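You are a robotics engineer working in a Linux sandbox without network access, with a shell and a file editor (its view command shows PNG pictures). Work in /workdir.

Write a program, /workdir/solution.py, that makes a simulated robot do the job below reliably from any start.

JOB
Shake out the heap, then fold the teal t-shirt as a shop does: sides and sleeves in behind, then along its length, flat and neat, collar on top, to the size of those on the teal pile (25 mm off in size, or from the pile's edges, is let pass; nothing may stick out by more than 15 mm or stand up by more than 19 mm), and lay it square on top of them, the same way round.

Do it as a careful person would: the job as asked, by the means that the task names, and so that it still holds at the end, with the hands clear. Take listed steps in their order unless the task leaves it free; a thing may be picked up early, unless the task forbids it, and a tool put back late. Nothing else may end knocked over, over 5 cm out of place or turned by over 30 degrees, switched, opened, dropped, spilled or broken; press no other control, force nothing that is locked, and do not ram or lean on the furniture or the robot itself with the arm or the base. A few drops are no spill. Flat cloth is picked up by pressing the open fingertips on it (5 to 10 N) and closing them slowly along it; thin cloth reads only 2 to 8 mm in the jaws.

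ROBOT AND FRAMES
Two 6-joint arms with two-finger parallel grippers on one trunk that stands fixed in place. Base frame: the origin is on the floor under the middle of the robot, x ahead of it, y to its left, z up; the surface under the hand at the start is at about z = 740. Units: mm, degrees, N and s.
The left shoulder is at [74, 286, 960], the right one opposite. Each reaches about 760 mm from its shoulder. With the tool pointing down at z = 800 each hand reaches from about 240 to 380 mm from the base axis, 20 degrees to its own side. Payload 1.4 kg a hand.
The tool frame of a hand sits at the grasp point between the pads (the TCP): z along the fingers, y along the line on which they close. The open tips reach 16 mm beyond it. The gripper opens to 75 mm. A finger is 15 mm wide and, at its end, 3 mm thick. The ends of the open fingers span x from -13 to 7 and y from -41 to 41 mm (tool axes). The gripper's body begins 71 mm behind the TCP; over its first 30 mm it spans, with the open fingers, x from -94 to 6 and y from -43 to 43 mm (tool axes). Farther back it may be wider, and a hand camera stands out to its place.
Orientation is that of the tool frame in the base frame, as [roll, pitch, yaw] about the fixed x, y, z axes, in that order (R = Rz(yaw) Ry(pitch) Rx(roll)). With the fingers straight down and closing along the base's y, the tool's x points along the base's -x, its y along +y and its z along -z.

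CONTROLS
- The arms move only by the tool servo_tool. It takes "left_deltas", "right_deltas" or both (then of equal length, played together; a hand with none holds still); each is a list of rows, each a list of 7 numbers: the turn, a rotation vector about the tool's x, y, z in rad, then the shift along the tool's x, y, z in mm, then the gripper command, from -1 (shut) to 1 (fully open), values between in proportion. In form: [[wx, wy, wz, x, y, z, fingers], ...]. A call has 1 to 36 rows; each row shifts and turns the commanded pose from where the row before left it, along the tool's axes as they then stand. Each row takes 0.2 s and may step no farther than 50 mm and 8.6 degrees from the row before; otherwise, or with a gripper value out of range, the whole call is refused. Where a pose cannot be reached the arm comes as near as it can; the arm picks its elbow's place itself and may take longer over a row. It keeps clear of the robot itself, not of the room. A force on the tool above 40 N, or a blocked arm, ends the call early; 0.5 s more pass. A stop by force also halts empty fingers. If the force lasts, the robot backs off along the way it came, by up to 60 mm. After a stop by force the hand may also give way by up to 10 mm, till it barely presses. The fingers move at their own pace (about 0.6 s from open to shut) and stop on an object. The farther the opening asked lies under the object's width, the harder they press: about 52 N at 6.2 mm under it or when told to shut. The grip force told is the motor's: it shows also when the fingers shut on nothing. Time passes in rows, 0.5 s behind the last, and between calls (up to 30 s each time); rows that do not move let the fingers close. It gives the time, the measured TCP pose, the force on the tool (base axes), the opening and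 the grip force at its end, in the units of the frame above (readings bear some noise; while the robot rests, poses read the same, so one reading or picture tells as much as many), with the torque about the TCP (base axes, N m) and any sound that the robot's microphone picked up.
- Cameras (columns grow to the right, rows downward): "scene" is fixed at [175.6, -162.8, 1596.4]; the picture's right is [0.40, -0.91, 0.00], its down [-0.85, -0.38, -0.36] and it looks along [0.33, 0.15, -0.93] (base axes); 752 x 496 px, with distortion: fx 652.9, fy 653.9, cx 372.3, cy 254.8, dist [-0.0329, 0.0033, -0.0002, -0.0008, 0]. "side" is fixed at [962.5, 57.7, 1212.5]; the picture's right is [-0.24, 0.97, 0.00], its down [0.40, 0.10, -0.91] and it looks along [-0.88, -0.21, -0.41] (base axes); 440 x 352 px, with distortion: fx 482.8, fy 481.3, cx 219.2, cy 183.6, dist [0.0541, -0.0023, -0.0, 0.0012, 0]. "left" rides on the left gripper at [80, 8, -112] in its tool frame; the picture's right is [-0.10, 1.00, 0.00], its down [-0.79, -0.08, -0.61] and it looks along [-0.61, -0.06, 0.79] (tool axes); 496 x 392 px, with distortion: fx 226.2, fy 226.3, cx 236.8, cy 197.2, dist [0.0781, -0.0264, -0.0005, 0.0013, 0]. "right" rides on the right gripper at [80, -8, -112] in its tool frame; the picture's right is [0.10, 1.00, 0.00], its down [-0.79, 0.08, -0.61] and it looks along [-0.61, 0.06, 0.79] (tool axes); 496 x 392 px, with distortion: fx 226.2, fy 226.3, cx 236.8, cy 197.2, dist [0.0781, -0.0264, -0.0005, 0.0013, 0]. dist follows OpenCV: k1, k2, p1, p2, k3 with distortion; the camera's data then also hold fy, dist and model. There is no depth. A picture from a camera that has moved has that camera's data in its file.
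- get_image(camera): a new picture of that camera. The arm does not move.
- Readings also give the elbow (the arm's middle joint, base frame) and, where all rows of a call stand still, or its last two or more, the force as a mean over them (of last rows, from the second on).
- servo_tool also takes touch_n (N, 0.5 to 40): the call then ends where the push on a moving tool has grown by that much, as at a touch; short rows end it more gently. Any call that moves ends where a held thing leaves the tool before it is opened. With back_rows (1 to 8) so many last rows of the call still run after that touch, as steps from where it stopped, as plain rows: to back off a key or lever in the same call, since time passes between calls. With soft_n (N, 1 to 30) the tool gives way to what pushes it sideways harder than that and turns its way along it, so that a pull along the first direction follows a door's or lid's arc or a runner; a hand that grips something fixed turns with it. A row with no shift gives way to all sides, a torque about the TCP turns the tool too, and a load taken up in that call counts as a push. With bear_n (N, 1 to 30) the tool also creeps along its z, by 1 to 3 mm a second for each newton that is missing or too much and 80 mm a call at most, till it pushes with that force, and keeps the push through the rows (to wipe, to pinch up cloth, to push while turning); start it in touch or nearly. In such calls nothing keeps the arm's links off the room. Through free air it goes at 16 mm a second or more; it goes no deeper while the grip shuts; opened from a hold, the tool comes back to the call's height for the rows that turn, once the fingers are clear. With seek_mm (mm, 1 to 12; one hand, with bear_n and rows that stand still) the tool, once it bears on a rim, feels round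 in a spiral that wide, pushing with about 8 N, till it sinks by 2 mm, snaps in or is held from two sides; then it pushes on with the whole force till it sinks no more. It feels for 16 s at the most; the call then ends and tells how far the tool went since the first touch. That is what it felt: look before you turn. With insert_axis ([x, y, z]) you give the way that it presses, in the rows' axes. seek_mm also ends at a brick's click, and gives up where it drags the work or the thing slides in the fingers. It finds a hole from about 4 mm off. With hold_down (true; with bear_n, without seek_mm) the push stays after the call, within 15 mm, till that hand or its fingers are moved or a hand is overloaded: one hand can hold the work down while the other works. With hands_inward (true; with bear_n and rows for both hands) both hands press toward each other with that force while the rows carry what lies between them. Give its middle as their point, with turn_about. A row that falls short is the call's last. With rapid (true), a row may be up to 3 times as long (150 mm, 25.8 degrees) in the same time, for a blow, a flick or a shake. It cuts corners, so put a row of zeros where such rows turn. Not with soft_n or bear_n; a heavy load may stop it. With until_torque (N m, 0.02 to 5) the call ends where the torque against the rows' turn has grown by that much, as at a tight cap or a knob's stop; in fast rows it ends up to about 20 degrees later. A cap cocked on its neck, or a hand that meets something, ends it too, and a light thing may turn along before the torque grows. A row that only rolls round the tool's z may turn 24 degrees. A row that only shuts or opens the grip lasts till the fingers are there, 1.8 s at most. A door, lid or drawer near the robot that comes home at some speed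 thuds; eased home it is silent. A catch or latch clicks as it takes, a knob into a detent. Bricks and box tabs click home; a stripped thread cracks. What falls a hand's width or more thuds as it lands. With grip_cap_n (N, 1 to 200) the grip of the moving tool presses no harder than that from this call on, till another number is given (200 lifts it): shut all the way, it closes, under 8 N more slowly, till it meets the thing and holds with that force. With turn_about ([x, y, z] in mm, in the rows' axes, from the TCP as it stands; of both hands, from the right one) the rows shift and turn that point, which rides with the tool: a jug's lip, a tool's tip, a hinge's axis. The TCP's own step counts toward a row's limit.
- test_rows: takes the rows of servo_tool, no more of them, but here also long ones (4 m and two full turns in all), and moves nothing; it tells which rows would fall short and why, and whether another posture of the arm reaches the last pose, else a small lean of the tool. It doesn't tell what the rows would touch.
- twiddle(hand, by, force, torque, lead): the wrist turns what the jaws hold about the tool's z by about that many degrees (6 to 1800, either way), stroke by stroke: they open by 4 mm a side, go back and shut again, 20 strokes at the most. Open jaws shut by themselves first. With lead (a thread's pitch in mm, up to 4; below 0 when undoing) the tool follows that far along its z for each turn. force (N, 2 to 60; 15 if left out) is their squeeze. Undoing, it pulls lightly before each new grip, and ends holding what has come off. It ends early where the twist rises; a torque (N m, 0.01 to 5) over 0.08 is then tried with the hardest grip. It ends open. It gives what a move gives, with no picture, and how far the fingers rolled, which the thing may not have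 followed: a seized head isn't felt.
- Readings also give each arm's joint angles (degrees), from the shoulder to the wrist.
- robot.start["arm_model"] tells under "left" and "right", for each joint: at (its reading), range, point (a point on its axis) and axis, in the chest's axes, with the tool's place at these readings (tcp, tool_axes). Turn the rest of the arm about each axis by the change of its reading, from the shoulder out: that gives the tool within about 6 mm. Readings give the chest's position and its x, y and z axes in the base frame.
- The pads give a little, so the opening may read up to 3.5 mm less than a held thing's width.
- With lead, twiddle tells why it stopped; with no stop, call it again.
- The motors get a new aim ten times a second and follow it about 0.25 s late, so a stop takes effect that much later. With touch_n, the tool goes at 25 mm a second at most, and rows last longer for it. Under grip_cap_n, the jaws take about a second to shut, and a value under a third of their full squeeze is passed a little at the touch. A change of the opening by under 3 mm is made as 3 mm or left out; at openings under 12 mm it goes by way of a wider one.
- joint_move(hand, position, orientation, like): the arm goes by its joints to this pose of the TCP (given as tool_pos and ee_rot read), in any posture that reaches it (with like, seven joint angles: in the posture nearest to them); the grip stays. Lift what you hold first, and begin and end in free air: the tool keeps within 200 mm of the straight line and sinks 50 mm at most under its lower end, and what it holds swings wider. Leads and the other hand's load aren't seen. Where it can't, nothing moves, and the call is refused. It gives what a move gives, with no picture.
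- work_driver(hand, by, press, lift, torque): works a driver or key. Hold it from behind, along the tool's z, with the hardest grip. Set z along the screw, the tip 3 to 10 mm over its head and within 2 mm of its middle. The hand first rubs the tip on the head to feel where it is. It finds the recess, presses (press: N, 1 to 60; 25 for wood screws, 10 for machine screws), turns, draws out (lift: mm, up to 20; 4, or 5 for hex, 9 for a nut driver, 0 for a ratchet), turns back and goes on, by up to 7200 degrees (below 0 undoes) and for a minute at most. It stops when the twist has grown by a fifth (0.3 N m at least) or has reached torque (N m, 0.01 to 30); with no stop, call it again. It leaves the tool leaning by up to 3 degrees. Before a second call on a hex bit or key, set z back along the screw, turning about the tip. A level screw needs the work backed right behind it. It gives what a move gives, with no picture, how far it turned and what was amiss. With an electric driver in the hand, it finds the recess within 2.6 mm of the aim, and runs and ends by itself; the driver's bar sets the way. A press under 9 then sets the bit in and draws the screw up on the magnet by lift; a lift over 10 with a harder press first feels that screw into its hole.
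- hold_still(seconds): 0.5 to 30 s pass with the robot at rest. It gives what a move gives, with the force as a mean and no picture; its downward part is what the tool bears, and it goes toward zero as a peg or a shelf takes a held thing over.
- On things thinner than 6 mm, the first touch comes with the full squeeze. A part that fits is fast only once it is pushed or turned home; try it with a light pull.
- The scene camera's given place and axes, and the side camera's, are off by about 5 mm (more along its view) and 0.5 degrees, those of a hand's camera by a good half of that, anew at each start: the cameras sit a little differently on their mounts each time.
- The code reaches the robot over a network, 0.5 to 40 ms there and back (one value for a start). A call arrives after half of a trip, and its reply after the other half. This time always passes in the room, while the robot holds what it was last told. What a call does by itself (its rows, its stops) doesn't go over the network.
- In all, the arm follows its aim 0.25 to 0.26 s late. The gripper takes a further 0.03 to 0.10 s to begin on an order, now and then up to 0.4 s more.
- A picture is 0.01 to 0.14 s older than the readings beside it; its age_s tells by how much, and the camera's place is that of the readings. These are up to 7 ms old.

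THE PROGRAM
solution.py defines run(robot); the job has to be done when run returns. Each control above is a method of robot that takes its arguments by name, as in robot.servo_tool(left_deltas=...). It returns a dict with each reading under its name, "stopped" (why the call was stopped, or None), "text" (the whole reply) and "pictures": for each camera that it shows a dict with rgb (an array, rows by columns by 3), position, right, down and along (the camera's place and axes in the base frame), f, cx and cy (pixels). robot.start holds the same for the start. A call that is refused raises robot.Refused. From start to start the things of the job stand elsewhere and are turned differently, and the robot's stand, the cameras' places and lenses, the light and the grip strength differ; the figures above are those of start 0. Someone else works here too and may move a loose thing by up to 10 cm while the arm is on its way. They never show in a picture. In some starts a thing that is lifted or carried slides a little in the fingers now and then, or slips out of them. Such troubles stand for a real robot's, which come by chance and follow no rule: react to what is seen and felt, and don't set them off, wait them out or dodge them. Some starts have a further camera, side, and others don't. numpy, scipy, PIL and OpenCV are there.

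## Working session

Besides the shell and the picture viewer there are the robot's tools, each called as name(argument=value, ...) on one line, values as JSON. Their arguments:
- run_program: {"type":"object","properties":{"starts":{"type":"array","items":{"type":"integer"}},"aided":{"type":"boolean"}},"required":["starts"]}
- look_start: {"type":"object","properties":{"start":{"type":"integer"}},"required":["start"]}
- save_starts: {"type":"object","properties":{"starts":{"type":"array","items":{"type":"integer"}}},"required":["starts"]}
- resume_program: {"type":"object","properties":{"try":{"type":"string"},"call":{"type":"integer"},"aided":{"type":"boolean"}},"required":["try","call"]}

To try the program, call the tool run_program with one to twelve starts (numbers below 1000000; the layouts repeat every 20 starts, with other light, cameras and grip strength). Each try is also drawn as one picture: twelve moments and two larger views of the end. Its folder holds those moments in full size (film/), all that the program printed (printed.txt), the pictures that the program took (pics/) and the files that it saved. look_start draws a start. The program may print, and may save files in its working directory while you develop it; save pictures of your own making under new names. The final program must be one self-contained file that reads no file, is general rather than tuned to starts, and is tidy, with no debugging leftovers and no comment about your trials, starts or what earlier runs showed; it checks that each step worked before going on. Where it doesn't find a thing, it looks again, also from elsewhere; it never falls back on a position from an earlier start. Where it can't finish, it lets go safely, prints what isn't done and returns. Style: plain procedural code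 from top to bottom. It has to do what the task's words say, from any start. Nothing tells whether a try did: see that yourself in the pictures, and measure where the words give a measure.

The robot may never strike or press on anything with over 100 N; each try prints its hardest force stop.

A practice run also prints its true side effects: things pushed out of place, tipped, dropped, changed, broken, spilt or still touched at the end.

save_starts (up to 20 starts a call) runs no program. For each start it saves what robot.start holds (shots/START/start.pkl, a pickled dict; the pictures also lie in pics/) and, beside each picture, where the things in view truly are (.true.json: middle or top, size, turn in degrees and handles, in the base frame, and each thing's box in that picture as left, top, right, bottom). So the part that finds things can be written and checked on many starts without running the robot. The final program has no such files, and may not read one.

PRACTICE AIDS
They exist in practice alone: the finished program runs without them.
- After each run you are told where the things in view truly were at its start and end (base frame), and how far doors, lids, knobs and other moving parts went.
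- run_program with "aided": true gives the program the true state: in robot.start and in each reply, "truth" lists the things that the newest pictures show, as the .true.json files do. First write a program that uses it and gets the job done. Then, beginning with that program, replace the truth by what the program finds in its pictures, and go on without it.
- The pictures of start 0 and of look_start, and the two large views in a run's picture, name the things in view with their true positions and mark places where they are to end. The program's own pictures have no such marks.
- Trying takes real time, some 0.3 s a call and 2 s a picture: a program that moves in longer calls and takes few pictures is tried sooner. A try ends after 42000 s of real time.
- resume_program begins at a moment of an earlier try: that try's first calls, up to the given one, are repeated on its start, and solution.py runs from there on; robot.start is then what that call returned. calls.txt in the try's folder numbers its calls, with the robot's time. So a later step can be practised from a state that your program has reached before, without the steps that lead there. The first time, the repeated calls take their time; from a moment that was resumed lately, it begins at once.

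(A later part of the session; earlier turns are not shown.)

```bash
cd /workdir/w; sed -n 520,600p parts/d_shirt.py; cat parts/b_see.py
```

```text
        lever = np.clip(125 ** 2 * np.radians(packet[2]) * centre[1] / (centre[1] ** 2 + 100), -100, 60)
        slide("left" if centre[1] > 0 else "right", (160 + lever, 0), np.linspace(packet, (packet[0], 0, 0), 3), 0, 1)
        packet, width, _ = find_packet(look())
    grips = scoop(packet, width)
    goal = moved(packet, (min(625, near_edge(0) + TABLE_SIZE[0] - 360) - packet[0], 0))
    steer(grips, packet, [(0, 0, 6)], 12)
    steer(grips, goal, [(0, 0, 6)])
    release(grips, goal, 0)


def stack():
    """Brings the board before the folded shirt and draws the shirt up onto the pile, crease first."""
    pictures = look()
    find_board(pictures)
    packet, width, outline = find_packet(pictures)
    move_board(moved(packet * (1, 1, 0), (-BOARD_SIZE[0] / 2 - 20, -3)))
    pictures = look()
    find_board(pictures)
    packet = follow(cloth_on_table(pictures, TABLE_Z + 12)[0], outline, packet)
    end = moved(world["board"], (-PILE_SIZE[0] / 2 - 6, 3)) + (0, 0, 1)
    grips = scoop(packet, width)
    steer(grips, packet, [(0, 0, 40), (-10, 2, 85)], 20)
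    steer(grips, end, [(330, 2, 85), (170, 2, 75)])
    steer(grips, end, [(110, 2, 75)], 25, 63, 52)
    steer(grips, end, [(55, 2, 75)], 28, 67, 41)
    steer(grips, end, [(0, 2, 75)], 28, 70, 30)
    steer(grips, end, [(0, 2, 62)], 25, 70, 30)
    release(grips, end, 52, 70, 30)


def put_board_back():
    move_board(world["home"])


# ---------------------------------------------------------------- the job

def clear_hands():
    """Takes empty hands out of the way, then lowers what is held onto the table and lets go of it."""
    def withdraw(hands):
        for step in (let_go, retire):
            for hand in hands:
                with suppress(Trouble, robot.Refused):
                    step([hand])

    withdraw([hand for hand in HANDS if hand not in holding])
    with suppress(Trouble, robot.Refused):
        if any(tip_of(hand)[2] > TABLE_Z + 140 for hand in holding):
            carry({hand: [(470, -50 + 160 * SIDE[hand] * (len(holding) - 1), TABLE_Z + 110)] for hand in holding},
                  dict.fromkeys(holding, 0), 60, 0.1, rolled=(0, 0))
    withdraw(sorted(holding))


def attempt(*steps):
    """Takes the steps in turn; tells whether all of them worked."""
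    for step in steps:
        try:
            step()
            devrun.mark(step.__name__)
        except (Trouble, robot.Refused) as trouble:
            print(f"{step.__name__}: {trouble}")
            clear_hands()
            return False
    return True
from a_motion import *
# ---------------------------------------------------------------- outlines on the table

TABLE_SIZE = (800.0, 1400.0)
BOARD_SIZE = (392.0, 322.0)
PILE_SIZE = (372.0, 286.0)
PILE_Z = TABLE_Z + 47
# Landmarks: their size, the layer of a picture that shows their edge, its height and its least step.
TABLE = {"table": (TABLE_SIZE, "light", TABLE_Z, 0.12)}
BOARD = {"board": (BOARD_SIZE, "wood", TABLE_Z + 5, 0.35)}

# The map of the table top: cell size, and the place of every cell.
CELL = 2.5
MAP_ORIGIN = np.array([50.0, -1000.0])
MAP_XY = MAP_ORIGIN + CELL * np.moveaxis(np.mgrid[:440, :640], 0, -1)


def rectangle(length, width):
    return np.array([(-1, -1), (1, -1), (1, 1), (-1, 1), (-1, -1)]) * (length / 2, width / 2)


def turned(points, degrees):
    c, s = unit(degrees)
    return np.asarray(points, float) @ np.array([[c, s], [-s, c]])


def placed(points, pose):
    """From a thing's own frame to the base frame; pose is x, y and turn."""
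    return turned(points, pose[2]) + pose[:2]


def local(points, pose):
    return turned(np.asarray(points, float) - pose[:2], -pose[2])


def inside(points, pose, size, margin=0):
    return (np.abs(local(points, pose)) < np.array(size) / 2 - margin).all(-1)


def beads(corners, spacing):
    """Points along a counter-clockwise line of corners, and their outward normals."""
    points, normals = [], []
    for a, b in zip(corners[:-1], corners[1:]):
        length = np.linalg.norm(b - a)
        count = max(1, round(length / spacing))
        points += [a + (b - a) * (k + 0.5) / count for k in range(count)]
        normals += [turned((b - a) / length, -90)] * count
    return np.array(points), np.array(normals)


def on_map(field, points):
    cells = (np.asarray(points, float) - MAP_ORIGIN) / CELL
    return ndimage.map_coordinates(np.asarray(field, np.float32), np.moveaxis(cells, -1, 0).reshape(2, -1),
                                   order=1).reshape(cells.shape[:-1])


def slopes_of(field, band):
    """The field's gradient on a map of half the size, smoothed over band mm; nan counts as no slope."""
    slopes = np.gradient(cv2.GaussianBlur(np.asarray(field, np.float32), (5, 5), 1)[::2, ::2])
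    return np.array([cv2.GaussianBlur(np.nan_to_num(slope), (0, 0), band / CELL / 2) for slope in slopes])


def best_poses(slopes, points, normals, turns):
    """For each turn, the place where a field falls off most across the outline; best first."""
    shape = (384, 480)
    spectra = np.fft.rfft2(slopes, shape)
    found = []
    for turn in turns:
        cells = np.round(turned(points, turn) / (2 * CELL)).astype(int) % shape
        kernel = np.zeros((2, *shape), np.float32)
        np.add.at(kernel, (slice(None), *cells.T), -turned(normals, turn).T)
        score = np.fft.irfft2((spectra * np.fft.rfft2(kernel).conj()).sum(0), shape)
        score = score[:slopes.shape[1], :slopes.shape[2]]
        cell = np.unravel_index(score.argmax(), score.shape)
        found.append((score[cell], np.array([*(MAP_ORIGIN + 2 * CELL * np.array(cell)), turn])))
    return [pose for _, pose in sorted(found, key=lambda item: -item[0])]


def edge_offsets(value_at, points, normals, reach, least, most=np.inf):
    """How far along each normal the value falls most steeply, down to most under its peak; nan where it does not."""
    steps = np.arange(-reach - 4, reach + 4.01, 1.0)
    values = value_at(points[:, None] + normals[:, None] * steps[:, None])
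    values = np.maximum(values, np.fmax.reduce(values, axis=1, keepdims=True) - most)
    falls = ndimage.gaussian_filter1d(values[:, :-8] - values[:, 8:], 1.5, axis=1)
    best = np.nan_to_num(falls).argmax(1)
    sure = (falls[np.arange(len(best)), best] > least) & (best > 0) & (best < falls.shape[1] - 1)
    return np.where(sure, steps[best + 4], np.nan)


def settle(field, points, normals, pose, reaches=(25, 12, 8)):
    """Draws an outline onto the field's edge; gives the pose and what is left at each point."""
    def offsets(reach):
        return edge_offsets(lambda p: on_map(field, p), placed(points, pose), turned(normals, pose[2]), reach, 0.3)

    pose = np.array(pose, float)
    for reach in reaches:
        off = offsets(reach)
        sure = np.isfinite(off)
        if sure.sum() < 5:
            break
        across = turned(normals[sure], pose[2])
        goal = placed(points[sure], pose) + across * off[sure, None]
        pose = pose + least_squares(
            lambda step: np.r_[((placed(points[sure], pose + step) - goal) * across).sum(1), 0.05 * step],
            np.zeros(3), loss="cauchy", f_scale=reach / 3).x
    return pose, offsets(30)


# ---------------------------------------------------------------- seeing

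# Two postures of both arms; their four pictures cover the part of the table that is in reach.
VIEWS = ({"left": (2, 25, 79, 71, -43, -100), "right": (52, -2, 91, 74, -28, -106)},
         {"left": (-55, 3, 69, 79, 37, 110), "right": (-16, 24, 60, 82, -24, -110)})
# Lower views, like the stances of the work, that serve to calibrate the arms: left x, y, heading, tilt.
NEAR_VIEWS = ((300, 300, 0, 0), (600, 300, 0, 30), (300, 200, 60, 0), (350, 330, -70, 0))
# What the shut gripper hides of its own camera's picture, in focal lengths from the centre.
GRIPPER_SHADOW = np.array([(-0.08, -0.22), (0.08, -0.22), (0.38, 0.22), (0.44, 0.41), (0.86, 0.45),
                           (0.86, 1.5), (-0.86, 1.5), (-0.86, 0.45), (-0.44, 0.41), (-0.38, 0.22)])
BEAM = (160.0, 440.0, 900.0)   # how far the robot's own beam reaches ahead, sideways and up

# How large each part of a camera's error is likely to be.
HAND_SPREAD = np.array([0.5, 0.5, 0.5, 3.5, 1.5, 3.5, 2.5, 2.5, 2.5, 0.3, 0.3, 0.3, 2, 2, 2.5])
SPREAD = {"left": HAND_SPREAD, "right": HAND_SPREAD, "scene": np.array([0.35, 0.35, 0.35, 3.5, 3.5, 3.5])}

world = {}   # the poses of the table, the board and the pile, as last seen


def prepare(picture, camera, joints=None):
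    """Adds to a picture its brightness, tealness and woodness, and how far each pixel is from its rims."""
    rgb = picture["rgb"].astype(np.float32)
    clear = np.ones(rgb.shape[:2], np.uint8)
    if camera in HANDS:
        shadow = GRIPPER_SHADOW * picture["f"] + (picture["cx"], picture["cy"])
        cv2.fillPoly(clear, [shadow.round().astype(np.int32)], 0)
    bright, spread = rgb.mean(2), np.ptp(rgb, axis=2)
    plain = (clear > 0) & (spread < 0.35 * bright)
    white = np.median(rgb[plain & (bright >= np.percentile(bright[plain], 60))], axis=0)
    red, green, blue = np.moveaxis(cv2.GaussianBlur(rgb / white, (0, 0), 0.6), -1, 0)
    light = np.log((red + green + blue) / 3 + 0.05)
    teal = np.clip((np.minimum(green, 1.15 * blue) - red) / (green + red + 0.08) / 0.27, 0, 1)
    return {**picture, "camera": camera, "joints": joints,
            "colour": np.dstack([red, green, blue]),
            "light": light, "teal": teal,
            "cloth": np.where((teal < 0.4) & (light < -1.1), np.float32("nan"), teal),
            "wood": np.clip((red - blue) / (red + blue + 0.15) / 0.27, 0, 1),
            "clear": cv2.distanceTransform(np.pad(clear, 1), cv2.DIST_L2, 3)[1:-1, 1:-1]}


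def eye(picture, error=None):
    """True place and axes of the camera that took a picture."""
    camera = picture["camera"]
    error = errors[camera] if error is None else error
    place, axes = np.array(picture["position"]), np.array([picture["right"], picture["down"], picture["along"]]).T
    if camera in HANDS:
        read_tool, read_axes = pose_for(camera, picture["joints"])
        true_tool, true_axes = true_pose(camera, picture["joints"], error)
        turn = true_axes @ read_axes.T
        place, axes = true_tool + turn @ (place - read_tool), turn @ axes
    return place + axes @ error[-3:], axes @ cv2.Rodrigues(np.radians(error[-6:-3]))[0]


def in_picture(picture, layer, points, z, error=None):
    """A layer of the picture at points of a level plane; nan where these are not in view."""
    place, axes = eye(picture, error)
    rays = (points - place[:2]) @ axes[:2] + (z - place[2]) * axes[2]
    x, y = np.moveaxis(np.clip(rays[..., :2] / np.maximum(rays[..., 2:], 1), -1.4, 1.4), -1, 0)
    k1, k2, p1, p2, k3 = picture["dist"]
    r2 = x * x + y * y
    scale = 1 + k1 * r2 + k2 * r2 ** 2 + k3 * r2 ** 3
    u = (picture["f"] * (x * scale + 2 * p1 * x * y + p2 * (r2 + 2 * x * x)) + picture["cx"]).astype(np.float32)
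    v = (picture["fy"] * (y * scale + p1 * (r2 + 2 * y * y) + 2 * p2 * x * y) + picture["cy"]).astype(np.float32)
    passing = place[:2] + (points - place[:2]) * (place[2] - BEAM[2]) / (place[2] - z)
    hidden = (np.minimum(passing, points)[..., 0] < BEAM[0]) & (np.abs(passing[..., 1]) < BEAM[1])
    values = cv2.remap(picture[layer], u, v, cv2.INTER_LINEAR)
    values[hidden | (r2 > 1.95) | (cv2.remap(picture["clear"], u, v, cv2.INTER_LINEAR) < 2)] = np.nan
    return values


def chart(pictures, layer, z, past_pile=False):
    """Maps a layer at height z, each cell mostly from the picture that sees it best; nan where none does."""
    total, weights = 0, 0
    for picture in pictures:
        place, _ = eye(picture)
        slant = np.linalg.norm(MAP_XY - place[:2], axis=-1) / (place[2] - z)
        margin = np.nan_to_num(in_picture(picture, "clear", MAP_XY, z))
        values = in_picture(picture, layer, MAP_XY, z)
        weight = np.minimum(margin / 15, 1) ** 2 / (0.4 + slant ** 2) ** 4
        if past_pile:
            for height in (z, PILE_Z):
                passing = place[:2] + (MAP_XY - place[:2]) * (place[2] - height) / (place[2] - z)
                weight *= ~inside(passing, world["board"], BOARD_SIZE, -5)
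        weight = (weight[..., None] if values.ndim == 3 else weight) * np.isfinite(values)
        total, weights = total + weight * np.nan_to_num(values), weights + weight
    return (total / np.where(weights > 1e-8, weights, np.nan)).astype(np.float32)


def sightings(picture, landmarks, reach):
    """Rays to where a picture shows the landmarks' edges, with the points of the edges that they belong to."""
    place, axes = eye(picture)
    for name, (size, layer, z, least) in landmarks.items():
        points, normals = beads(rectangle(*size), 12)
        where, across = placed(points, world[name]), turned(normals, world[name][2])
        most = 0.3 if name == "table" and reach > 15 else np.inf   # beyond the table there are stronger edges
        off = edge_offsets(lambda p: in_picture(picture, layer, p, z), where, across, reach, least, most)
        rays = np.c_[where + across * off[:, None], np.full(len(off), z)] - place
        pixel = np.maximum((rays ** 2).sum(1) / (place[2] - z) / 230, 1.2)
        shaded = (normals[:, 0] > 0.5) & (name == "table")   # the wall's shadow blurs the far edge
        sure = pixel < 9
        yield name, z, rays[sure] @ axes, points[sure], normals[sure], (pixel + 12 * shaded)[sure]


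def align(pictures, landmarks, reaches, cameras=()):
    """Adjusts the landmarks' poses, and these cameras' errors, till all pictures agree on the landmarks' edges.

    Gives the number of sightings that then agree."""
    unknowns = {**{camera: errors[camera] for camera in cameras}, **{name: world[name] for name in landmarks}}
    state = np.concatenate(list(unknowns.values()))
    cuts = np.cumsum([len(value) for value in unknowns.values()])[:-1]
    prior = np.diag(np.concatenate([SPREAD[camera] ** -2 for camera in cameras] + [np.zeros(3 * len(landmarks))]))

    def misfit(values):
        trial, terms = dict(zip(unknowns, np.split(values, cuts))), []
        for picture, edges in zip(pictures, seen):
            place, axes = eye(picture, trial.get(picture["camera"]))
            for name, z, rays, points, normals, pixel in edges:
                rays = rays @ axes.T
                hits = place[:2] + rays[:, :2] * (z - place[2]) / rays[:, 2:]
                terms.append(((local(hits, trial[name]) - points) * normals).sum(1) / pixel)
        return np.concatenate(terms)

    for reach in reaches:
        seen = [list(sightings(picture, landmarks, reach)) for picture in pictures]
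        off = misfit(state)
        slopes = np.array([misfit(state + nudge) - off for nudge in 0.01 * np.eye(len(state))]).T / 0.01
        step = np.zeros(len(state))
        for tolerance in np.geomspace(reach / 3, max(0.5, reach / 12), 12):
            weighted = slopes.T * 0.3 / tolerance ** 2 / (1 + ((off + slopes @ step) / tolerance) ** 2)
            step = -np.linalg.solve(weighted @ slopes + prior + 1e-3 * np.eye(len(state)),
                                    weighted @ off + prior @ state)
        state = state + step
        for name, value in zip(unknowns, np.split(state, cuts)):
            (errors if name in errors else world)[name] = value
    return np.sum(np.abs(misfit(state)) < 1)


def best_wrist(pictures, landmarks):
    """Tries all likely offsets of a wrist and gives those that show the landmarks' edges best."""
    trials = np.mgrid[-9:9.1:1, -4:4.1:1, -10:10.1:1.25].reshape(3, -1).T @ np.eye(3, len(HAND_SPREAD), 3)
    oddness = ((trials / HAND_SPREAD) ** 2).sum(1)
    trials, score = trials[oddness < 10], -oddness[oddness < 10] / 4
    for name, (size, layer, z, least) in landmarks.items():
        points, normals = beads(rectangle(*size), 25)
        where, across = placed(points, world[name]), turned(normals, world[name][2])
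        line = where[:, None] + across[:, None] * np.array([-35, -12, 12])[:, None]
        for index, trial in enumerate(trials):
            for picture in pictures:
                deep, inside, outside = in_picture(picture, layer, line, z, trial).T
                score[index] += np.nansum(np.clip((inside - outside) / least, 0, 2) * (deep > outside))
    return trials[score.argmax()]


def calibrate(high, low, nudge):
    """Finds the table, the board, and how the arms and cameras truly stand; gives the share of the edges that agree."""
    errors.update({camera: 0 * error for camera, error in errors.items()})
    slopes = sum(slopes_of(in_picture(picture, "light", MAP_XY, TABLE_Z), 20) for picture in high)
    world["table"] = best_poses(slopes, *beads(rectangle(*TABLE_SIZE), 20), range(-30, 31, 2))[0] + nudge
    align(high, TABLE, (80, 60, 40, 20), errors)
    slopes = sum(slopes_of(in_picture(picture, "teal", MAP_XY, PILE_Z), 15) for picture in high)
    world["board"] = best_poses(slopes, *beads(rectangle(*PILE_SIZE), 10), range(-44, 45, 2))[0]
    align(high, TABLE | BOARD, (35, 20), errors)
    for hand in HANDS:
        errors[hand] = best_wrist([picture for picture in high if picture["camera"] == hand], TABLE | BOARD)
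    agreeing = align(high + low, TABLE | BOARD, (30, 25, 20, 12, 8, 6, 6), errors)
    return agreeing / sum(len(edge[2]) for picture in high + low for edge in sightings(picture, TABLE | BOARD, 30))


def find_board(pictures):
    wood = np.where(inside(MAP_XY, world["table"], TABLE_SIZE, -40), chart(pictures, "wood", TABLE_Z + 5), np.nan)
    world["board"] = best_poses(slopes_of(wood, 5), *beads(rectangle(*BOARD_SIZE), 10), range(-44, 45, 2))[0]
    align(pictures, BOARD, (15, 8, 6))


def take_picture(camera):
    joints = joints_for(camera, *aim[camera][:2]) if camera in HANDS else None
    return prepare(robot.get_image(camera=camera)["pictures"][camera], camera, joints)


def look(hands=HANDS):
    """Pictures of the table from above, by the cameras of these empty hands."""
    pictures = []
    for view in VIEWS:
        sweep({hand: [view[hand]] for hand in hands}, grip=-1, rest=1)
        pictures += [take_picture(hand) for hand in hands]
    sweep({hand: [REST[hand]] for hand in hands})
    return pictures


def find_bearings():
    """Looks from above and from nearby, and calibrates by what is seen."""
    high, low = [take_picture("scene")] + look(), []
    for x, y, heading, tilt in NEAR_VIEWS:
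        sweep({hand: [joints_for(hand, np.array([x, y * SIDE[hand], 940.0]), tool_axes(heading * SIDE[hand], tilt))]
               for hand in HANDS}, rest=1)
        low += [take_picture(hand) for hand in HANDS]
    sweep({hand: [REST[hand]] for hand in HANDS})
    nudges = ((0, 0, 0), (35, 0, 0), (-35, 0, 0), (0, 35, 0), (0, -35, 0))
    if not any(calibrate(high, low, nudge) > 0.83 for nudge in nudges):
        raise Trouble("the table and the pile are not seen clearly")
```

```bash
cd /workdir/w; cat mk.py; cat devrun.py 2>/dev/null || find /workdir -name devrun.py; cat ../solution.py; cat sum.sh seg.sh; cat ed.py; cat /tmp/t4.py; cat ft.py
```

```text
"""mk.py try call 'code' | - : driver that resumes (and runs the whole job when begun at a start)"""
import sys,glob,textwrap
t,n,code=sys.argv[1:4]
if code=='-': code=sys.stdin.read()
st=max((f for f in glob.glob(f'/workdir/runs/{t}/st/*.pkl') if int(f.split('/')[-1][:-4])<=int(n)),key=lambda f:int(f.split('/')[-1][:-4]))
open('/workdir/solution.py','w').write(f'''import sys; sys.path.insert(0,'/workdir/w')
import devrun; from devrun import mark, snap
from d_shirt import *
import d_shirt as d, traceback
def fold_sides(): fold_second_side(*fold_first_side())
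def late(): assert time.time()-T0<52*60, 'dev limit'
def scan1(): devrun.scan((430,10))
def scan2(): devrun.scan(world['board'][:2]+(30,0),base=787); snap(('scene',)); devrun.judge()
ALL=[make_room, take_heap, take_shoulders, take_one_side, fold_sides, late, swing_round, fold_length, push_away, stack, scan2, put_board_back]
import time; T0=time.time(); so=d.shake_out
def limited(m):
    assert time.time()-T0<{sys.argv[4] if len(sys.argv)>4 else 42}*60, 'dev limit'
    return so(m)
d.shake_out=limited
def steps(*fs):
    for f in fs: f(); mark(f.__name__)
def rest(f): steps(*ALL[ALL.index(f):])
def run(r):
    try:
        if r.start['time_s']<0.5:
            devrun.begin(r); find_bearings(); world['home']=world['board']; world['bed']=choose_bed(); print(world['bed']); mark('cal')
            while not attempt(*ALL) and time.time()-T0<40*60: pass
            return
        R=devrun.begin(r,'{st}'); R.n={n}
{textwrap.indent(code,' '*8)}
    except Exception: traceback.print_exc(file=sys.stdout)
''')
import sys,os,pickle,time,traceback,glob
sys.path.insert(0,'/workdir/w'); sys.path.insert(0,'/workdir/w/parts')
import numpy as np, devlog, importlib
import a_motion as c
np.set_printoptions(precision=1,suppress=True,linewidth=200,legacy='1.25')
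MODS=[importlib.import_module(os.path.basename(f)[:-3]) for f in sorted(glob.glob('/workdir/w/parts/?_*.py'))]
def setall(name,v):
    for m in MODS:
        if hasattr(m,name): setattr(m,name,v)
from b_see import *
KEEP=('rgb','position','right','down','along','f','fy','cx','cy','dist','camera','joints')
R=None
def begin(r,resume=None):
    global R
    MODS[2].devrun=MODS[3].devrun=sys.modules[__name__]; devlog.quiet(); R=devlog.Tap(r,c); setall('robot',R); readings.update(r.start)
    os.makedirs('st',exist_ok=True); R.hook=lambda:dump(f'st/{R.n}.pkl')
    look0=MODS[1].look
    def look(*a,**k):
        P=look0(*a,**k)
        pickle.dump(([{k:p[k] for k in KEEP} for p in P],dict(world),dict(errors),dict(R.truth)),open(f'look_{R.n:03d}.pkl','wb'))
        print('LOOK',R.n); R.T(); return P
    setall('look',look)
    peek0=MODS[2].peek
    def peek(*a,**k):
        P=peek0(*a,**k)
        pickle.dump(([{k:p[k] for k in KEEP} for p in P],dict(world),dict(errors),dict(R.truth)),open(f'look_{R.n:03d}.pkl','wb'))
        print('PEEK',R.n); R.T(); return P
    setall('peek',peek)
    cal0=MODS[1].calibrate
    def calibrate(high,low,nudge):
        pickle.dump(([{k:p[k] for k in KEEP} for p in high],[{k:p[k] for k in KEEP} for p in low],dict(R.truth)),open('cal.pkl','wb')); s=cal0(high,low,nudge); print('CALSHARE',s)
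        b=R.truth.get('shirt board'); print('CAL',world,errors,b and world['board']-[*b['centre'][:2],b['yaw']+90]); return s
    setall('calibrate',calibrate)
    if resume:
        S=pickle.load(open(resume,'rb')); aim.update(S['aim']); world.update(S['world']); errors.update(S['errors']); holding.update(S['holding']); rolls.update(S.get('rolls',{})); R.n=S['n']; R.truth.update(S['truth']); readings.update(S['readings'])
        return R
    for h in HANDS: aim[h]=[None,None,1.0]; adopt_measured(h)
    sweep({h:[joints_for(h,at_height(aim[h][0],max(aim[h][0][2],1000)),aim[h][1]),REST[h]] for h in HANDS},grip=-1)
    return R
def mark(tag):
    print('MARK',tag,R.n,time.strftime('%H:%M:%S')); R.T(); b=R.truth.get('shirt board')
    if b: print('    board',b['centre'],b['yaw']+90,world.get('board'))
    dump(f'st/{R.n}.pkl'); sys.stdout.flush()
def dump(f):
    pickle.dump(dict(aim=aim,world=world,errors=errors,holding=holding,rolls=rolls,n=R.n,truth=R.truth,readings={k:v for k,v in readings.items() if k not in('pictures','truth')}),open(f,'wb'))
def snap(cams=('side',)):
    for cam in cams:
        try: cv2.imwrite(f'snap_{R.n+1:03d}_{cam}.png',R.get_image(camera=cam)['pictures'][cam]['rgb'][...,::-1])
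        except R.Refused: pass
def keep(P):
    pickle.dump(([{k:p[k] for k in KEEP} for p in P],dict(world),dict(errors),dict(R.truth)),open(f'look_{R.n:03d}.pkl','wb')); print('PEEK',R.n); R.T()
def scan(c,hand='left',base=740,xs=(-110,0,110),ys=(-70,70)):
    ch=MODS[2]; P=[]
    for i,y in enumerate(ys):
        for x in xs[::1-2*(i%2)]:
            j,cost=ch.options(hand,np.array([c[0]+x+30,c[1]+y,base+150.]),0,3,lean=-20)
            sweep({hand:[j[np.unravel_index(cost.argmin(),cost.shape)]]},grip=-1,rest=1); P.append(take_picture(hand))
    ch.retire([hand]); keep(P)
def judge():
    t,p=R.truth.get('teal t-shirt'),R.truth.get('pile')
    pose=np.array([*p['centre'][:2],p['yaw']+90]); f=lambda q:np.r_[local(q[:2],pose),q[2]-787].round().astype(int).tolist()
    print('JUDGE corners',[f(q) for q in t['corners']],'neck',f(t['neck']),'middle',f(t['centre']),'top',t['top_z']-787,'own',[f(q) for q in t['own_corners']],'pile in board',local(pose[:2],world['board']),pose[2]-world['board'][2])
import sys; sys.path.insert(0,'/workdir/w')
import devrun; from devrun import mark, snap
from d_shirt import *
import d_shirt as d, traceback
def fold_sides(): fold_second_side(*fold_first_side())
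def late(): assert time.time()-T0<52*60, 'dev limit'
def scan1(): devrun.scan((430,10))
def scan2(): devrun.scan(world['board'][:2]+(30,0),base=787); snap(('scene',)); devrun.judge()
ALL=[make_room, take_heap, take_shoulders, take_one_side, fold_sides, late, swing_round, fold_length, push_away, stack, scan2, put_board_back]
import time; T0=time.time(); so=d.shake_out
def limited(m):
    assert time.time()-T0<42*60, 'dev limit'
    return so(m)
d.shake_out=limited
def steps(*fs):
    for f in fs: f(); mark(f.__name__)
def rest(f): steps(*ALL[ALL.index(f):])
def run(r):
    try:
        if r.start['time_s']<0.5:
            devrun.begin(r); find_bearings(); world['home']=world['board']; world['bed']=choose_bed(); print(world['bed']); mark('cal')
            while not attempt(*ALL) and time.time()-T0<40*60: pass
            return
        R=devrun.begin(r,'/workdir/runs/075_start86/st/84.pkl'); R.n=84
        pass
    except Exception: traceback.print_exc(file=sys.stdout)
for d in /workdir/runs/$1_*; do echo == $d; grep -v "^#\|^    T \[\[\|^LOOK\|^PEEK\|^lay\|^    board\|^  File\|^    [a-z~^]\|^room\|MARK late\|^  *~" $d/log.txt | sed 's/^CAL {.table.: array(\(.*\)), .board.*} /CAL \1 /' | cut -c1-${2:-260}; ls $d/look_* | sed 's/.*look_//;s/.pkl//' | tr '\n' ' '; echo; done
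# seg.sh run from to
awk -v a=$2 -v b=$3 '/^#/{n=substr($1,2)+0} n>=a&&n<=b' /workdir/runs/$1/log.txt | cut -c1-200 | awk '!/^    T/ || prev!=$0 {print} /^    T/{prev=$0}'
import re
def sub(f,a,b,n=1):
    s=open(f).read(); assert s.count(a)>=1,(f,a); open(f,'w').write(s.replace(a,b) if n==0 else s.replace(a,b,n))
def fn(f,name,text):
    s=open(f).read(); m=re.search(r'^def %s\(.*?(\n\n\n|\Z)'%name,s,flags=re.S|re.M); assert m,(f,name)
    open(f,'w').write(s[:m.start()]+(text.strip('\n')+('\n\n\n' if m.end()<len(s) else '\n') if text else '')+s[m.end():])
A,B,C,D=['/workdir/w/parts/'+n+'.py' for n in('a_motion','b_see','c_hands','d_shirt')]
d.devrun.keep=lambda *a:0; d.devrun.snap=lambda *a:print('   ',*[(tip_of(h),np.array(stance(h))) for h in HANDS])
pi=d.pinch
def pin(*a,**k): pi(*a,**k); print('pinch'); d.devrun.snap()
d.pinch=pin; se=d.search
for f in '073_start81/look_162 073_start81/look_207 066_start40/look_076 074_start97/look_076 076_start115/look_077 076_start102/look_075 072_start92/look_087'.split():
    print('=====',f)
    W,E=pickle.load(open(f'runs/{f}.pkl','rb'))[1:3]; world.update(W); errors.update(E); holding.clear(); holding.update(HANDS); world['bed']=choose_bed(); m=world['bed'][1]-230
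    d.look=d.peek=lambda *a:pics(f); d.pull_taut=lambda:gap(); d.shake_out=lambda m:hold_up(m,630,550)*0+731; la=lay_away; d.lay_away=lambda m,l,*a:la(m,min(l,615),*a)
    take_shoulders()
    d.pull_taut=lambda:gap()+35; om=d.outermost; d.outermost=lambda s,p,w,lo,hi:np.array([380,m-230 if w[1] else lo[1]+8])
    if '76' not in f[:4]: take_one_side()
    d.outermost=om
"""ft.py state 'code': run code on the fake robot"""
import sys,pickle,types; sys.path[:0]=['/workdir/w','/workdir/w/parts']
import fake, devrun
from d_shirt import *
import d_shirt as d
def setup(st):
    global r
    S=pickle.load(open(f'/workdir/runs/{st}.pkl','rb')); world.update(S['world']); errors.update(S['errors'])
    r=fake.Fake(); devrun.setall('robot',r); readings.update(r.start); devrun.MODS[2].devrun=d.devrun=types.SimpleNamespace(snap=lambda *a:print({h:(tip_of(h),joints_for(h,*aim[h][:2])) for h in HANDS}))
    for h in HANDS: aim[h]=[None,None,1.0]; adopt_measured(h)
def pics(f):
    P,W,E,T=pickle.load(open(f'/workdir/runs/{f}.pkl','rb')); return [prepare(p,p['camera'],p['joints']) for p in P]
if __name__=='__main__': setup(sys.argv[1]); exec(sys.argv[2])
```

```bash
cd /workdir; cat w/devlog.py; cat w/fake.py; grep -h "^MARK" runs/080_start156/log.txt; grep "^#" runs/080_start156/log.txt | sed -n '1,12p;100,130p' | cut -c1-220; tail -3 runs/080_start156/calls.txt | cut -c1-200; grep -h "slack" runs/0[78]*/log.txt | cut -c1-200
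```

```text
import time,sys,os,numpy as np,json
class Tap:
    """logs every call of the robot"""
    def __init__(s,robot,core):
        s.r=robot; s.core=core; s.start=robot.start; s.Refused=robot.Refused; s.n=0; s.truth={}; s.note(robot.start); s.picn=0; s.hook=None
    def note(s,r):
        for t in r.get('truth',[]) or []:
            k=t['name']
            if k.startswith('folded'): k='pile' if t['centre'][2]>768 else 'pile2'
            s.truth[k]=t
    def T(s):
        t=s.truth.get('teal t-shirt')
        if t: print('    T',[[int(v) for v in c] for c in t['own_corners']],'neck',[int(v) for v in t['neck']],'open',t['lies_open'],'top',t['top_z'])
    def __getattr__(s,name):
        f=getattr(s.r,name)
        def call(**k):
            t0=time.time(); r=f(**k); s.note(r)
            if name!='test_rows': s.n+=1
            if 'time_s' in r and name not in('get_image','test_rows'):
                n=len(k.get('left_deltas') or k.get('right_deltas') or [])
                o=f"#{s.n} {time.time()-t0:.0f}r {r['time_s']}s {n}{'R' if k.get('rapid') else ''} {r['stopped'] or ''}"
                for h in ('left','right'):
                    if h+'_deltas' in k or name!='servo_tool':
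                        p=np.array(r[h+'_tool_pos']); g=lambda v:','.join('%.0f'%x for x in v)
                        o+=f" |{h[0]} {g(p)} e{g(p-s.core.aim[h][0])} F{g(r[h+'_contact_force'])} w{r[h+'_grip_width']}"
                for l in r['text'].split('\n'):
                    if 'out of reach' in l or 'leant' in l or 'sound' in l or 'heard' in l: o+='\n   !! '+l[:250]
                print(o)
                if s.core.holding and n>1: s.T()
                sys.stdout.flush()
                if s.hook: s.hook()
            return r
        return call
def startno(): return int(os.getcwd().split('start')[-1].split('_')[0])
def quiet(): sys.stdout=open('log.txt','w')
"""a robot that just follows, to catch errors in the code"""
import sys,pickle,os; sys.path.insert(0,'/workdir/w'); sys.path.insert(0,'/workdir/w/parts')
from a_motion import *
import a_motion as c
class Fake:
    class Refused(Exception): pass
    def __init__(s,length=640):
        s.p={h:list(pose_for(h,REST[h]))+[1.] for h in HANDS}; s.t=0; s.start=s.rd(); s.L=length
    def rd(s):
        r={'stopped':None,'text':'','time_s':round(s.t,1)}
        P={h:s.p[h][0].copy() for h in HANDS}
        if len(holding)==2:
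            d=P['left']-P['right']; n=np.linalg.norm(d)
            if n>s.L: P['left']-=d/n*(n-s.L)/2; P['right']+=d/n*(n-s.L)/2
        for h in HANDS:
            r[h+'_tool_pos']=P[h]; r[h+'_ee_rot']=Rotation.from_matrix(s.p[h][1]).as_euler('xyz',degrees=True); r[h+'_grip_width']=max(3.0,37.5*(s.p[h][2]+1)); r[h+'_contact_force']=[0,0,max(0,755-P[h][2])*.3]
        return r
    def servo_tool(s,rapid=False,**k):
        import caps; worst=(999,)
        for i in range(len(k.get('left_deltas') or k.get('right_deltas'))):
          worst=min(worst,caps.clearance(*[joints_for(h,*s.p[h][:2]) for h in HANDS])+(i,s.p['left'][0].round(),s.p['right'][0].round()),key=lambda w:w[0])
          for h in HANDS:
            for row in k.get(h+'_deltas',[])[i:i+1]:
                assert np.linalg.norm(row[3:6])<(150 if rapid else 50) and np.degrees(np.linalg.norm(row[:3]))<(25.8 if rapid else 8.6),row
                p,A,g=s.p[h]; s.p[h]=[p+A@row[3:6],A@Rotation.from_rotvec(row[:3]).as_matrix(),row[6]]
                q=joints_for(h,*s.p[h][:2]); assert np.linalg.norm(pose_for(h,q)[0]-s.p[h][0])<.5 and (q>JOINT_LOW-4).all() and (q<JOINT_HIGH+4).all(),(h,q)
        if worst[0]<30: print('   CLASH?',round(worst[0]),*worst[1:])
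        s.t+=.5+.2*len(k.get('left_deltas') or k.get('right_deltas')); return s.rd()
MARK cal 22 13:34:33
MARK make_room 34 13:35:02
MARK take_heap 46 13:35:44
MARK take_shoulders 84 13:45:53
MARK take_one_side 115 13:53:03
MARK fold_sides 132 13:55:22
MARK late 132 13:55:22
MARK swing_round 147 13:56:48
MARK fold_length 184 14:03:49
MARK push_away 226 14:09:47
MARK stack 314 14:18:03
MARK scan2 328 14:18:20
#1 2r 1.7s 5R  |l 333,264,1106 e-1,2,-5 F-0,1,-1 w0.0 |r 336,-298,1113 e-1,2,2 F2,0,2 w0.0
#3 2r 4.1s 9R  |l 470,168,1033 e-1,-1,-0 F-4,-1,-1 w0.0 |r 350,-114,1101 e-2,1,1 F-0,1,1 w0.0
#6 3r 7.7s 15R  |l 371,88,1200 e1,-2,-5 F0,1,-2 w0.0 |r 444,-521,1090 e-0,-1,3 F-3,-0,-1 w0.0
#9 2r 10.0s 8R  |l 334,262,1110 e0,0,-1 F2,-1,2 w0.0 |r 337,-302,1111 e-0,-2,-0 F1,-0,1 w0.0
#10 1r 11.1s 3R  |l 301,299,942 e1,-1,2 F2,-0,0 w0.0 |r 302,-299,942 e2,1,2 F1,-1,1 w0.0
#13 1r 12.7s 5R  |l 598,300,943 e-2,0,3 F-4,-0,-1 w0.0 |r 602,-300,943 e2,0,3 F-4,0,-1 w0.0
#16 1r 14.3s 5R  |l 298,201,940 e-2,1,0 F3,0,1 w0.0 |r 300,-201,940 e0,-1,0 F-0,-0,0 w0.0
#19 2r 16.6s 8R  |l 349,328,940 e-1,-2,0 F-1,-1,-1 w0.0 |r 349,-329,941 e-1,1,1 F-1,1,-0 w0.0
#22 1r 18.0s 4R  |l 337,262,1109 e2,1,-2 F-1,0,-3 w0.0 |r 338,-298,1108 e1,2,-4 F-1,-1,-3 w0.0
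#23 8r 28.8s 6R  |r 575,-300,840 e5,3,10 F1,-1,1 w0.0
#24 1r 29.7s 2  |r 573,-300,786 e3,3,8 F1,-0,1 w0.0
#25 5r 33.6s 16  |r 464,-461,760 e10,10,2 F2,2,1 w0.0
#140 3r 201.2s 6R  |r 560,-183,857 e4,2,10 F4,1,0 w30.1
#141 1r 202.2s 2  |r 558,-185,803 e3,0,8 F-1,0,1 w30.1
#142 8r 203.3s 3  |r 558,-184,768 e4,2,15 F-3,-2,6 w30.1
#143 31r 205.8s 10  |r 385,-19,768 e19,1,16 F1,-1,5 w30.1
#144 9r 206.6s 1  |r 370,-13,769 e23,7,17 F4,1,6 w30.1
#145 12r 207.5s 2  |r 371,-15,771 e0,-1,2 F-3,-3,1 w30.1
#146 10r 209.0s 5  |r 372,-14,941 e-0,-2,-7 F-1,-1,-2 w30.1
#147 2r 210.7s 6R  |r 340,-300,1112 e3,-0,1 F1,2,1 w30.1
#148 3r 213.0s 9R  |l 468,167,1037 e-3,-2,3 F-4,0,-1 w0.0 |r 350,-115,1102 e-2,0,2 F-0,-1,-1 w0.0
#151 5r 216.6s 15R  |l 372,87,1200 e2,-3,-4 F1,-2,1 w0.0 |r 441,-520,1091 e-4,-0,3 F-3,1,-2 w0.0
#154 2r 218.8s 8R  |l 336,261,1113 e1,-1,2 F1,-1,2 w0.0 |r 336,-301,1111 e-1,-1,0 F1,-1,2 w0.0
#155 3r 221.3s 8R  |l 282,-143,835 e-1,-2,7 F1,-3,1 w44.8 |r 478,-291,835 e1,-3,6 F0,-1,1 w45.4
#156 4r 222.2s 2  |l 284,-143,784 e1,-2,7 F-0,0,2 w44.8 |r 479,-291,783 e3,-3,7 F1,-0,2 w45.4
#157 12r 223.4s 3  |l 288,-150,767 e9,-16,25 F-1,-1,9 w44.8 |r 479,-289,761 e9,-3,16 F1,-1,8 w45.2
#158 61r 228.9s 1  |l 292,-149,767 e13,-16,25 F-0,1,5 w2.0 |r 487,-287,763 e18,-1,17 F-0,0,6 w4.3
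#159 21r 230.6s 5  |l 332,-102,808 e1,-3,-2 F2,-4,-1 w2.0 |r 527,-238,814 e-2,-2,4 F-2,-0,0 w4.0
#162 48r 233.8s 10  |l 467,80,816 e-1,-3,4 F-2,1,1 w2.0 |r 667,-52,825 e0,-6,6 F-4,-2,0 w2.5
#165 20r 235.1s 3  |l 474,80,772 e7,-3,18 F-3,3,5 w2.0 |r 674,-45,786 e8,1,24 F-8,-2,4 w2.5
#168 83r 240.0s 21  |l 364,128,766 e8,-13,13 F-2,-1,5 w2.0 |r 357,-88,774 e23,7,15 F3,-2,5 w2.3
#171 14r 241.0s 2  |l 365,126,771 e0,-1,6 F-2,1,1 w2.0 |r 360,-90,778 e2,-2,4 F-2,-0,1 w2.3
#173 32r 243.3s 8  |l 497,148,823 e-6,0,-0 F-2,1,0 w2.0 |r 499,-90,835 e-4,0,2 F-0,-1,0 w2.5
#176 34r 245.9s 9  |l 699,149,883 e-2,-4,4 F-3,-0,1 w2.0 |r 693,-89,898 e-4,3,5 F-0,-1,-1 w2.3
#179 18r 247.3s 4  |l 728,151,789 e-3,-3,5 F-5,0,2 w2.0 |r 724,-91,804 e-1,-0,6 F-5,-1,2 w2.3
#182 14r 248.3s 1  |l 731,151,794 e0,-3,10 F-4,-0,1 w40.9 |r 727,-90,811 e1,1,13 F-3,-0,3 w41.4
#183 21r 250.0s 5  |l 738,152,967 e1,0,6 F-8,1,-2 w40.9 |r 734,-91,959 e-0,-3,-13 F-3,-2,-1 w41.4
#184 5r 252.3s 9R  |l 337,260,1115 e3,-1,4 F2,0,2 w40.9 |r 338,-301,1112 e1,-1,1 F2,0,1 w41.4
#185 2r 254.6s 9R  |l 469,167,1037 e-2,-2,4 F-2,-1,0 w0.0 |r 348,-117,1102 e-3,-2,3 F1,-0,0 w0.0
#188 4r 258.2s 15R  |l 371,87,1202 e1,-3,-3 F1,0,-1 w0.0 |r 442,-521,1091 e-2,-1,4 F-3,-0,-2 w0.0
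#191 2r 260.6s 8R  |l 335,261,1114 e1,-1,3 F2,-1,3 w0.0 |r 336,-302,1112 e-1,-2,0 F0,-0,-0 w0.0
#192 2r 262.8s 7R  |l 482,203,847 e3,-1,4 F1,1,1 w44.8 |r 454,-126,858 e3,-4,5 F-0,0,1 w44.8
#193 1r 263.7s 2  |l 481,202,796 e2,-1,5 F-1,0,2 w44.8 |r 451,-124,805 e1,-3,3 F-2,0,2 w44.8
333 403.4 s servo_tool
334 404.5 s servo_tool
335 406.8 s servo_tool
fold [(157.0, -100), (154.0, -500)] slack {'left': 0, 'right': array([-40.2, -36.7])} [671.9 302.8   0.5]
fold [(162.0, -100), (131.0, -500)] slack [-13.5 -10.4] [670.4 280.7   2.6]
fold [(148.0, -100), (149.0, -500)] slack [-15.6  -3. ] [703.1 276.8  -2.8]
fold [(117.0, -100), (155.0, -500)] slack [-30.6 -10.6] [715.2 251.3  -3.6]
fold [(158.0, -100), (134.0, -500)] slack [-10.8   5.8] [675.3 304.    0.3]
```

```bash
cd /workdir; cat w/caps.py; sh w/seg.sh 081_start160 74 86; echo; sh w/seg.sh 081_start159 232 252; grep -h "^sleeve\|^neck\|^diagonal" runs/0[78]*/log.txt | cut -c1-120 | tail -70
```

```text
import sys; sys.path[:0]=['/workdir/w','/workdir/w/parts']
from c_hands import *
NAMES=['upper','fore','link','wrist','body','finger','cam']
def segs(hand,q):
    turn,lift,elbow,wp=np.radians(q[:4]); out=np.array([np.cos(turn),np.sin(turn),0]); d=lambda a:np.sin(a)*out+np.cos(a)*UP
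    s=shoulder(hand)+20*out; e=s+264*d(lift); w1=e+252.3*d(lift+elbow-np.radians(13.76)); w2=w1+74*d(lift+elbow+wp)
    p,A=pose_for(hand,np.array(q,float)); T=lambda *v:p+A@np.array(v,float)
    return np.array([(s,e),(e,w1),(w1,w2),(w2,T(-44,0,-100)),(T(-80,0,-85),T(-5,0,-85)),(T(-20,0,-70),T(0,0,10)),(T(-10,0,-112),T(80,8*SIDE[hand],-112))])
def dists(ql,qr):
    t=np.linspace(0,1,13)[:,None]; L,R=[s[:,None,0]*(1-t)+s[:,None,1]*t for s in (segs('left',ql),segs('right',qr))]
    return np.linalg.norm(L[:,None,:,None]-R[None,:,None,:],axis=-1).min((2,3))
RAD=np.full(7,55.)
try: RAD=np.load('/workdir/w/rad.npy')
except Exception: pass
def clearance(ql,qr):
    D=dists(ql,qr)-RAD[:,None]-RAD; i=np.unravel_index(D.argmin(),D.shape); return D[i],NAMES[i[0]],NAMES[i[1]]
#74 12r 97.5s 4R  |r 402,-258,1042 e-0,-2,0 F-2,-1,-2 w0.0
    T [[717, 262, 813], [456, -52, 757], [729, -488, 756], [316, -19, 741]] neck [463, -345, 742] open 0.63 top 829.0
PEEK 75
sleeve [912.1 126.2 -43.9] 0.9603960396039604
#76 10r 98.7s 1  |l 715,266,828 e0,-4,6 F-2,0,1 w41.2
#77 12r 100.1s 4  |l 714,268,940 e-0,-2,-6 F4,0,-0 w41.2
#78 2r 102.0s 7R  |l 334,264,1112 e-1,3,1 F1,0,-0 w41.2 |r 339,-301,1114 e2,-1,2 F2,-0,1 w0.0
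neck [912.  124.  -43.7] 0.9782608695652174 [ 2.  -3.4]
#79 2r 104.2s 9R  |l 358,-136,939 e10,20,119 F-4,6,-1 w51.0 |r 610,-423,917 e-1,2,99 F-3,-0,-0 w50.4
   !! left hand out of reach, approached as far as the arm can: row 7 (row 7: the arm would meet the other arm; short by 29.0 mm and 2.0 degrees)
#80 1r 104.9s 2R  |l 358,-137,939 e10,19,119 F0,1,-0 w51.0 |r 616,-425,878 e5,1,59 F2,0,0 w50.4
   !! left hand out of reach, approached as far as the arm can: row 1 (row 1: the arm would meet the other arm; short by 72.0 mm and 2.0 degrees)
take_shoulders: an arm fell short of its aim
#81 1r 105.6s 1  |l 358,-138,939 e0,-0,-0 F-1,2,-0 w41.2
#82 1r 106.6s 1  |l 361,-138,959 e3,-1,-11 F4,-5,2 w41.2
#83 1r 107.5s 1  |r 615,-425,875 e-1,-1,-3 F1,1,-0 w41.4
#84 1r 108.5s 2  |r 615,-429,936 e-2,-6,-11 F-5,-1,-0 w41.4
#85 1r 109.2s 8R  |l 361,-136,1000 e27,-397,-111 F3,-4,3 w41.2
   !! left hand out of reach, approached as far as the arm can: row 1 (row 1: the arm would meet the other arm; short by 37.0 mm and 4.0 degrees)
#86 2r 111.7s 9R  |r 342,-304,1110 e5,-4,-1 F-0,1,-1 w41.4
room [ 288.7 -654.6    0. ] 564.0746619863417
MARK make_room 86 14:38:59
    T [[729, 283, 708], [456, -52, 757], [728, -488, 755], [316, -19, 741]] neck [463, -345, 742] open 0.64 top 765.0
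    board [289.0, -649.0, 744.0] -13.0 [ 287.8 -650.5  -12.4]

#232 10r 328.6s 1  |l 433,371,1285 e-4,10,-13 F0,-1,1 w2.2 |r 428,-294,1298 e0,6,-9 F2,1,4 w2.7
#233 8r 329.3s 1  |l 434,396,1286 e-3,8,-13 F-1,-3,-4 w2.2 |r 427,-321,1302 e-1,6,-5 F-1,2,-4 w2.7
#234 10r 330.1s 1  |l 434,416,1289 e-4,2,-10 F0,-2,1 w2.2 |r 427,-342,1305 e-1,11,-2 F1,4,0 w2.7
#235 7r 330.9s 1  |l 435,430,1283 e-2,-4,-15 F2,-3,1 w2.2 |r 426,-355,1304 e-1,18,-3 F-1,4,-3 w2.7
#236 9r 331.6s 1  |l 431,436,1288 e-5,-11,-11 F-0,-5,-2 w2.2 |r 426,-362,1305 e-2,24,-2 F-1,5,-3 w2.7
diagonal 795.2880743484529
#237 33r 334.6s 12R  |l 433,438,1281 e-4,-8,-17 F-1,-4,-2 w2.2 |r 425,-364,1299 e-3,23,-8 F-0,4,-3 w2.7
    T [[422, -361, 1296], [528, -95, 1025], [394, 420, 1188], [657, -19, 973]] neck [522, 304, 1096] open 0.31 top 1311.0
lay 290 490 795.2880743484529
lay 725 75 795.2880743484529
#238 17r 336.2s 5  |l 280,432,1231 e1,-4,-9 F1,-3,2 w2.2 |r 267,-359,1245 e-3,19,-1 F1,4,1 w2.7
    T [[264, -354, 1242], [225, -94, 942], [243, 421, 1138], [255, -11, 836]] neck [292, 308, 1027] open 0.17 top 1257.0
#239 30r 339.0s 11R  |l 717,437,821 e2,-2,-6 F-3,-4,1 w2.2 |r 712,-354,838 e-1,22,2 F-7,3,0 w2.7
    T [[708, -351, 835], [475, -95, 746], [652, 412, 751], [383, -11, 744]] neck [584, 309, 742] open 0.49 top 845.0
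#240 10r 339.9s 1  |r 713,-373,838 e-0,3,1 F-5,1,0 w41.6
#241 18r 341.3s 4  |r 710,-376,957 e0,0,-4 F-1,0,-1 w41.6
    T [[775, -321, 742], [478, -71, 747], [651, 439, 748], [383, 8, 743]] neck [575, 332, 742] open 0.54 top 818.0
#242 49r 343.9s 10R  |r 197,-89,1042 e0,3,0 F0,1,1 w0.0
#244 27r 345.2s 4R  |r 382,-97,1044 e1,-3,0 F-1,-2,-3 w0.0
PEEK 245
sleeve [ 979.  -185.8 -141.8] 0.6435643564356436
#246 20r 346.4s 1  |l 716,452,822 e1,14,-5 F-1,-1,0 w41.3
#247 2r 347.7s 4  |l 717,455,955 e3,17,4 F-5,-2,1 w41.3
#248 3r 350.1s 8R  |l 338,276,1103 e3,14,-8 F1,-0,2 w41.3 |r 341,-300,1113 e4,0,2 F1,0,-1 w0.0
neck [ 982.8 -183.4 -140.9] 0.6956521739130435 [-2.3 -5.1]
take_shoulders: the left hand cannot reach [773. 409. 758.]
#249 1r 350.8s 1  |l 338,276,1103 e3,14,-8 F1,-0,1 w41.3
#250 1r 351.5s 1  |l 337,276,1129 e4,14,-12 F-2,-0,-3 w41.3
#251 1r 352.6s 1  |r 339,-299,1112 e2,1,1 F1,1,1 w41.3
#252 2r 353.4s 1  |r 336,-299,1141 e0,1,-0 F-1,-0,-2 w41.3
diagonal 742.9208437423189
sleeve [1010.6  267.1  -51.1] 0.9801980198019802
diagonal 768.268692202618
sleeve [1140.2  184.4  -63. ] 0.7029702970297029
diagonal 699.8251644303546
diagonal 680.9624816790412
diagonal 679.7300608477559
diagonal 764.3307511041832
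sleeve [937.  226.1 -38. ] 0.3465346534653465
diagonal 755.9194381748154
sleeve [907.2 170.5 -47.2] 0.8712871287128713
diagonal 760.0348642662444
sleeve [895.9 270.  -44.2] 0.6534653465346535
diagonal 747.3211138178933
sleeve [947.2 203.5 -45.6] 0.9801980198019802
diagonal 764.527874983408
sleeve [897.3 253.2 -45.7] 0.8514851485148515
diagonal 753.4463606143657
sleeve [938.5 198.  -45.2] 0.8217821782178217
diagonal 748.4428606981875
sleeve [900.3 192.4 -45.3] 0.9207920792079208
diagonal 767.3677698739358
sleeve [921.7 277.2 -43.1] 0.8415841584158416
diagonal 761.5638760132025
sleeve [883.8 109.8 -44.2] 0.5544554455445545
neck [883.6 109.4 -44.1] 0.8695652173913043 [ 1.1 -1.2]
diagonal 748.0646889709234
sleeve [863.8 278.  -42.9] 0.5544554455445545
neck [862.5 278.8 -42.5] 0.7608695652173914 [ 2.7 -1.5]
diagonal 771.8263290199568
sleeve [907.8 254.3 -46. ] 0.6831683168316832
neck [914.1 245.8 -47. ] 0.9347826086956522 [-3.2 -2.1]
diagonal 739.6484327316867
sleeve [1190.4  377.8  -57.8] 0.43564356435643564
diagonal 771.3473267156371
sleeve [871.8 123.7 -43.8] 0.6435643564356436
neck [874.9 120.5 -44. ] 0.8478260869565217 [ 1.1 -1.9]
diagonal 756.19788667617
sleeve [979.5 156.9 -24. ] 0.594059405940594
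diagonal 760.9469432168895
sleeve [ 936.7 -347.9 -135.8] 0.9306930693069307
neck [ 950.3 -331.  -135.1] 0.8260869565217391 [ 9.3 10.3]
diagonal 750.0641859494187
sleeve [941.7 231.3 -46. ] 0.9702970297029703
neck [949.5 218.  -48. ] 0.9782608695652174 [-10.2  -0.8]
diagonal 639.611496365106
diagonal 623.3199818403731
diagonal 720.9276891182807
diagonal 762.0872483236909
sleeve [917.3 277.4 -45.7] 0.7128712871287128
neck [908.3 267.7 -45.9] 0.8260869565217391 [-10.7  -8.6]
diagonal 773.2246044752333
sleeve [900.9 268.7 -46.3] 0.7722772277227723
neck [910.2 258.3 -47.2] 0.9565217391304348 [ 1.6 -5.1]
diagonal 784.085483324439
sleeve [1127.  -336.1 -132.5] 0.39603960396039606
diagonal 795.2880743484529
sleeve [ 979.  -185.8 -141.8] 0.6435643564356436
neck [ 982.8 -183.4 -140.9] 0.6956521739130435 [-2.3 -5.1]
diagonal 771.7112581341088
sleeve [912.1 126.2 -43.9] 0.9603960396039604
neck [912.  124.  -43.7] 0.9782608695652174 [ 2.  -3.4]
diagonal 722.7218980331472
sleeve [1086.  -243.7 -116.4] 0.4158415841584158
diagonal 595.7776100975094
```

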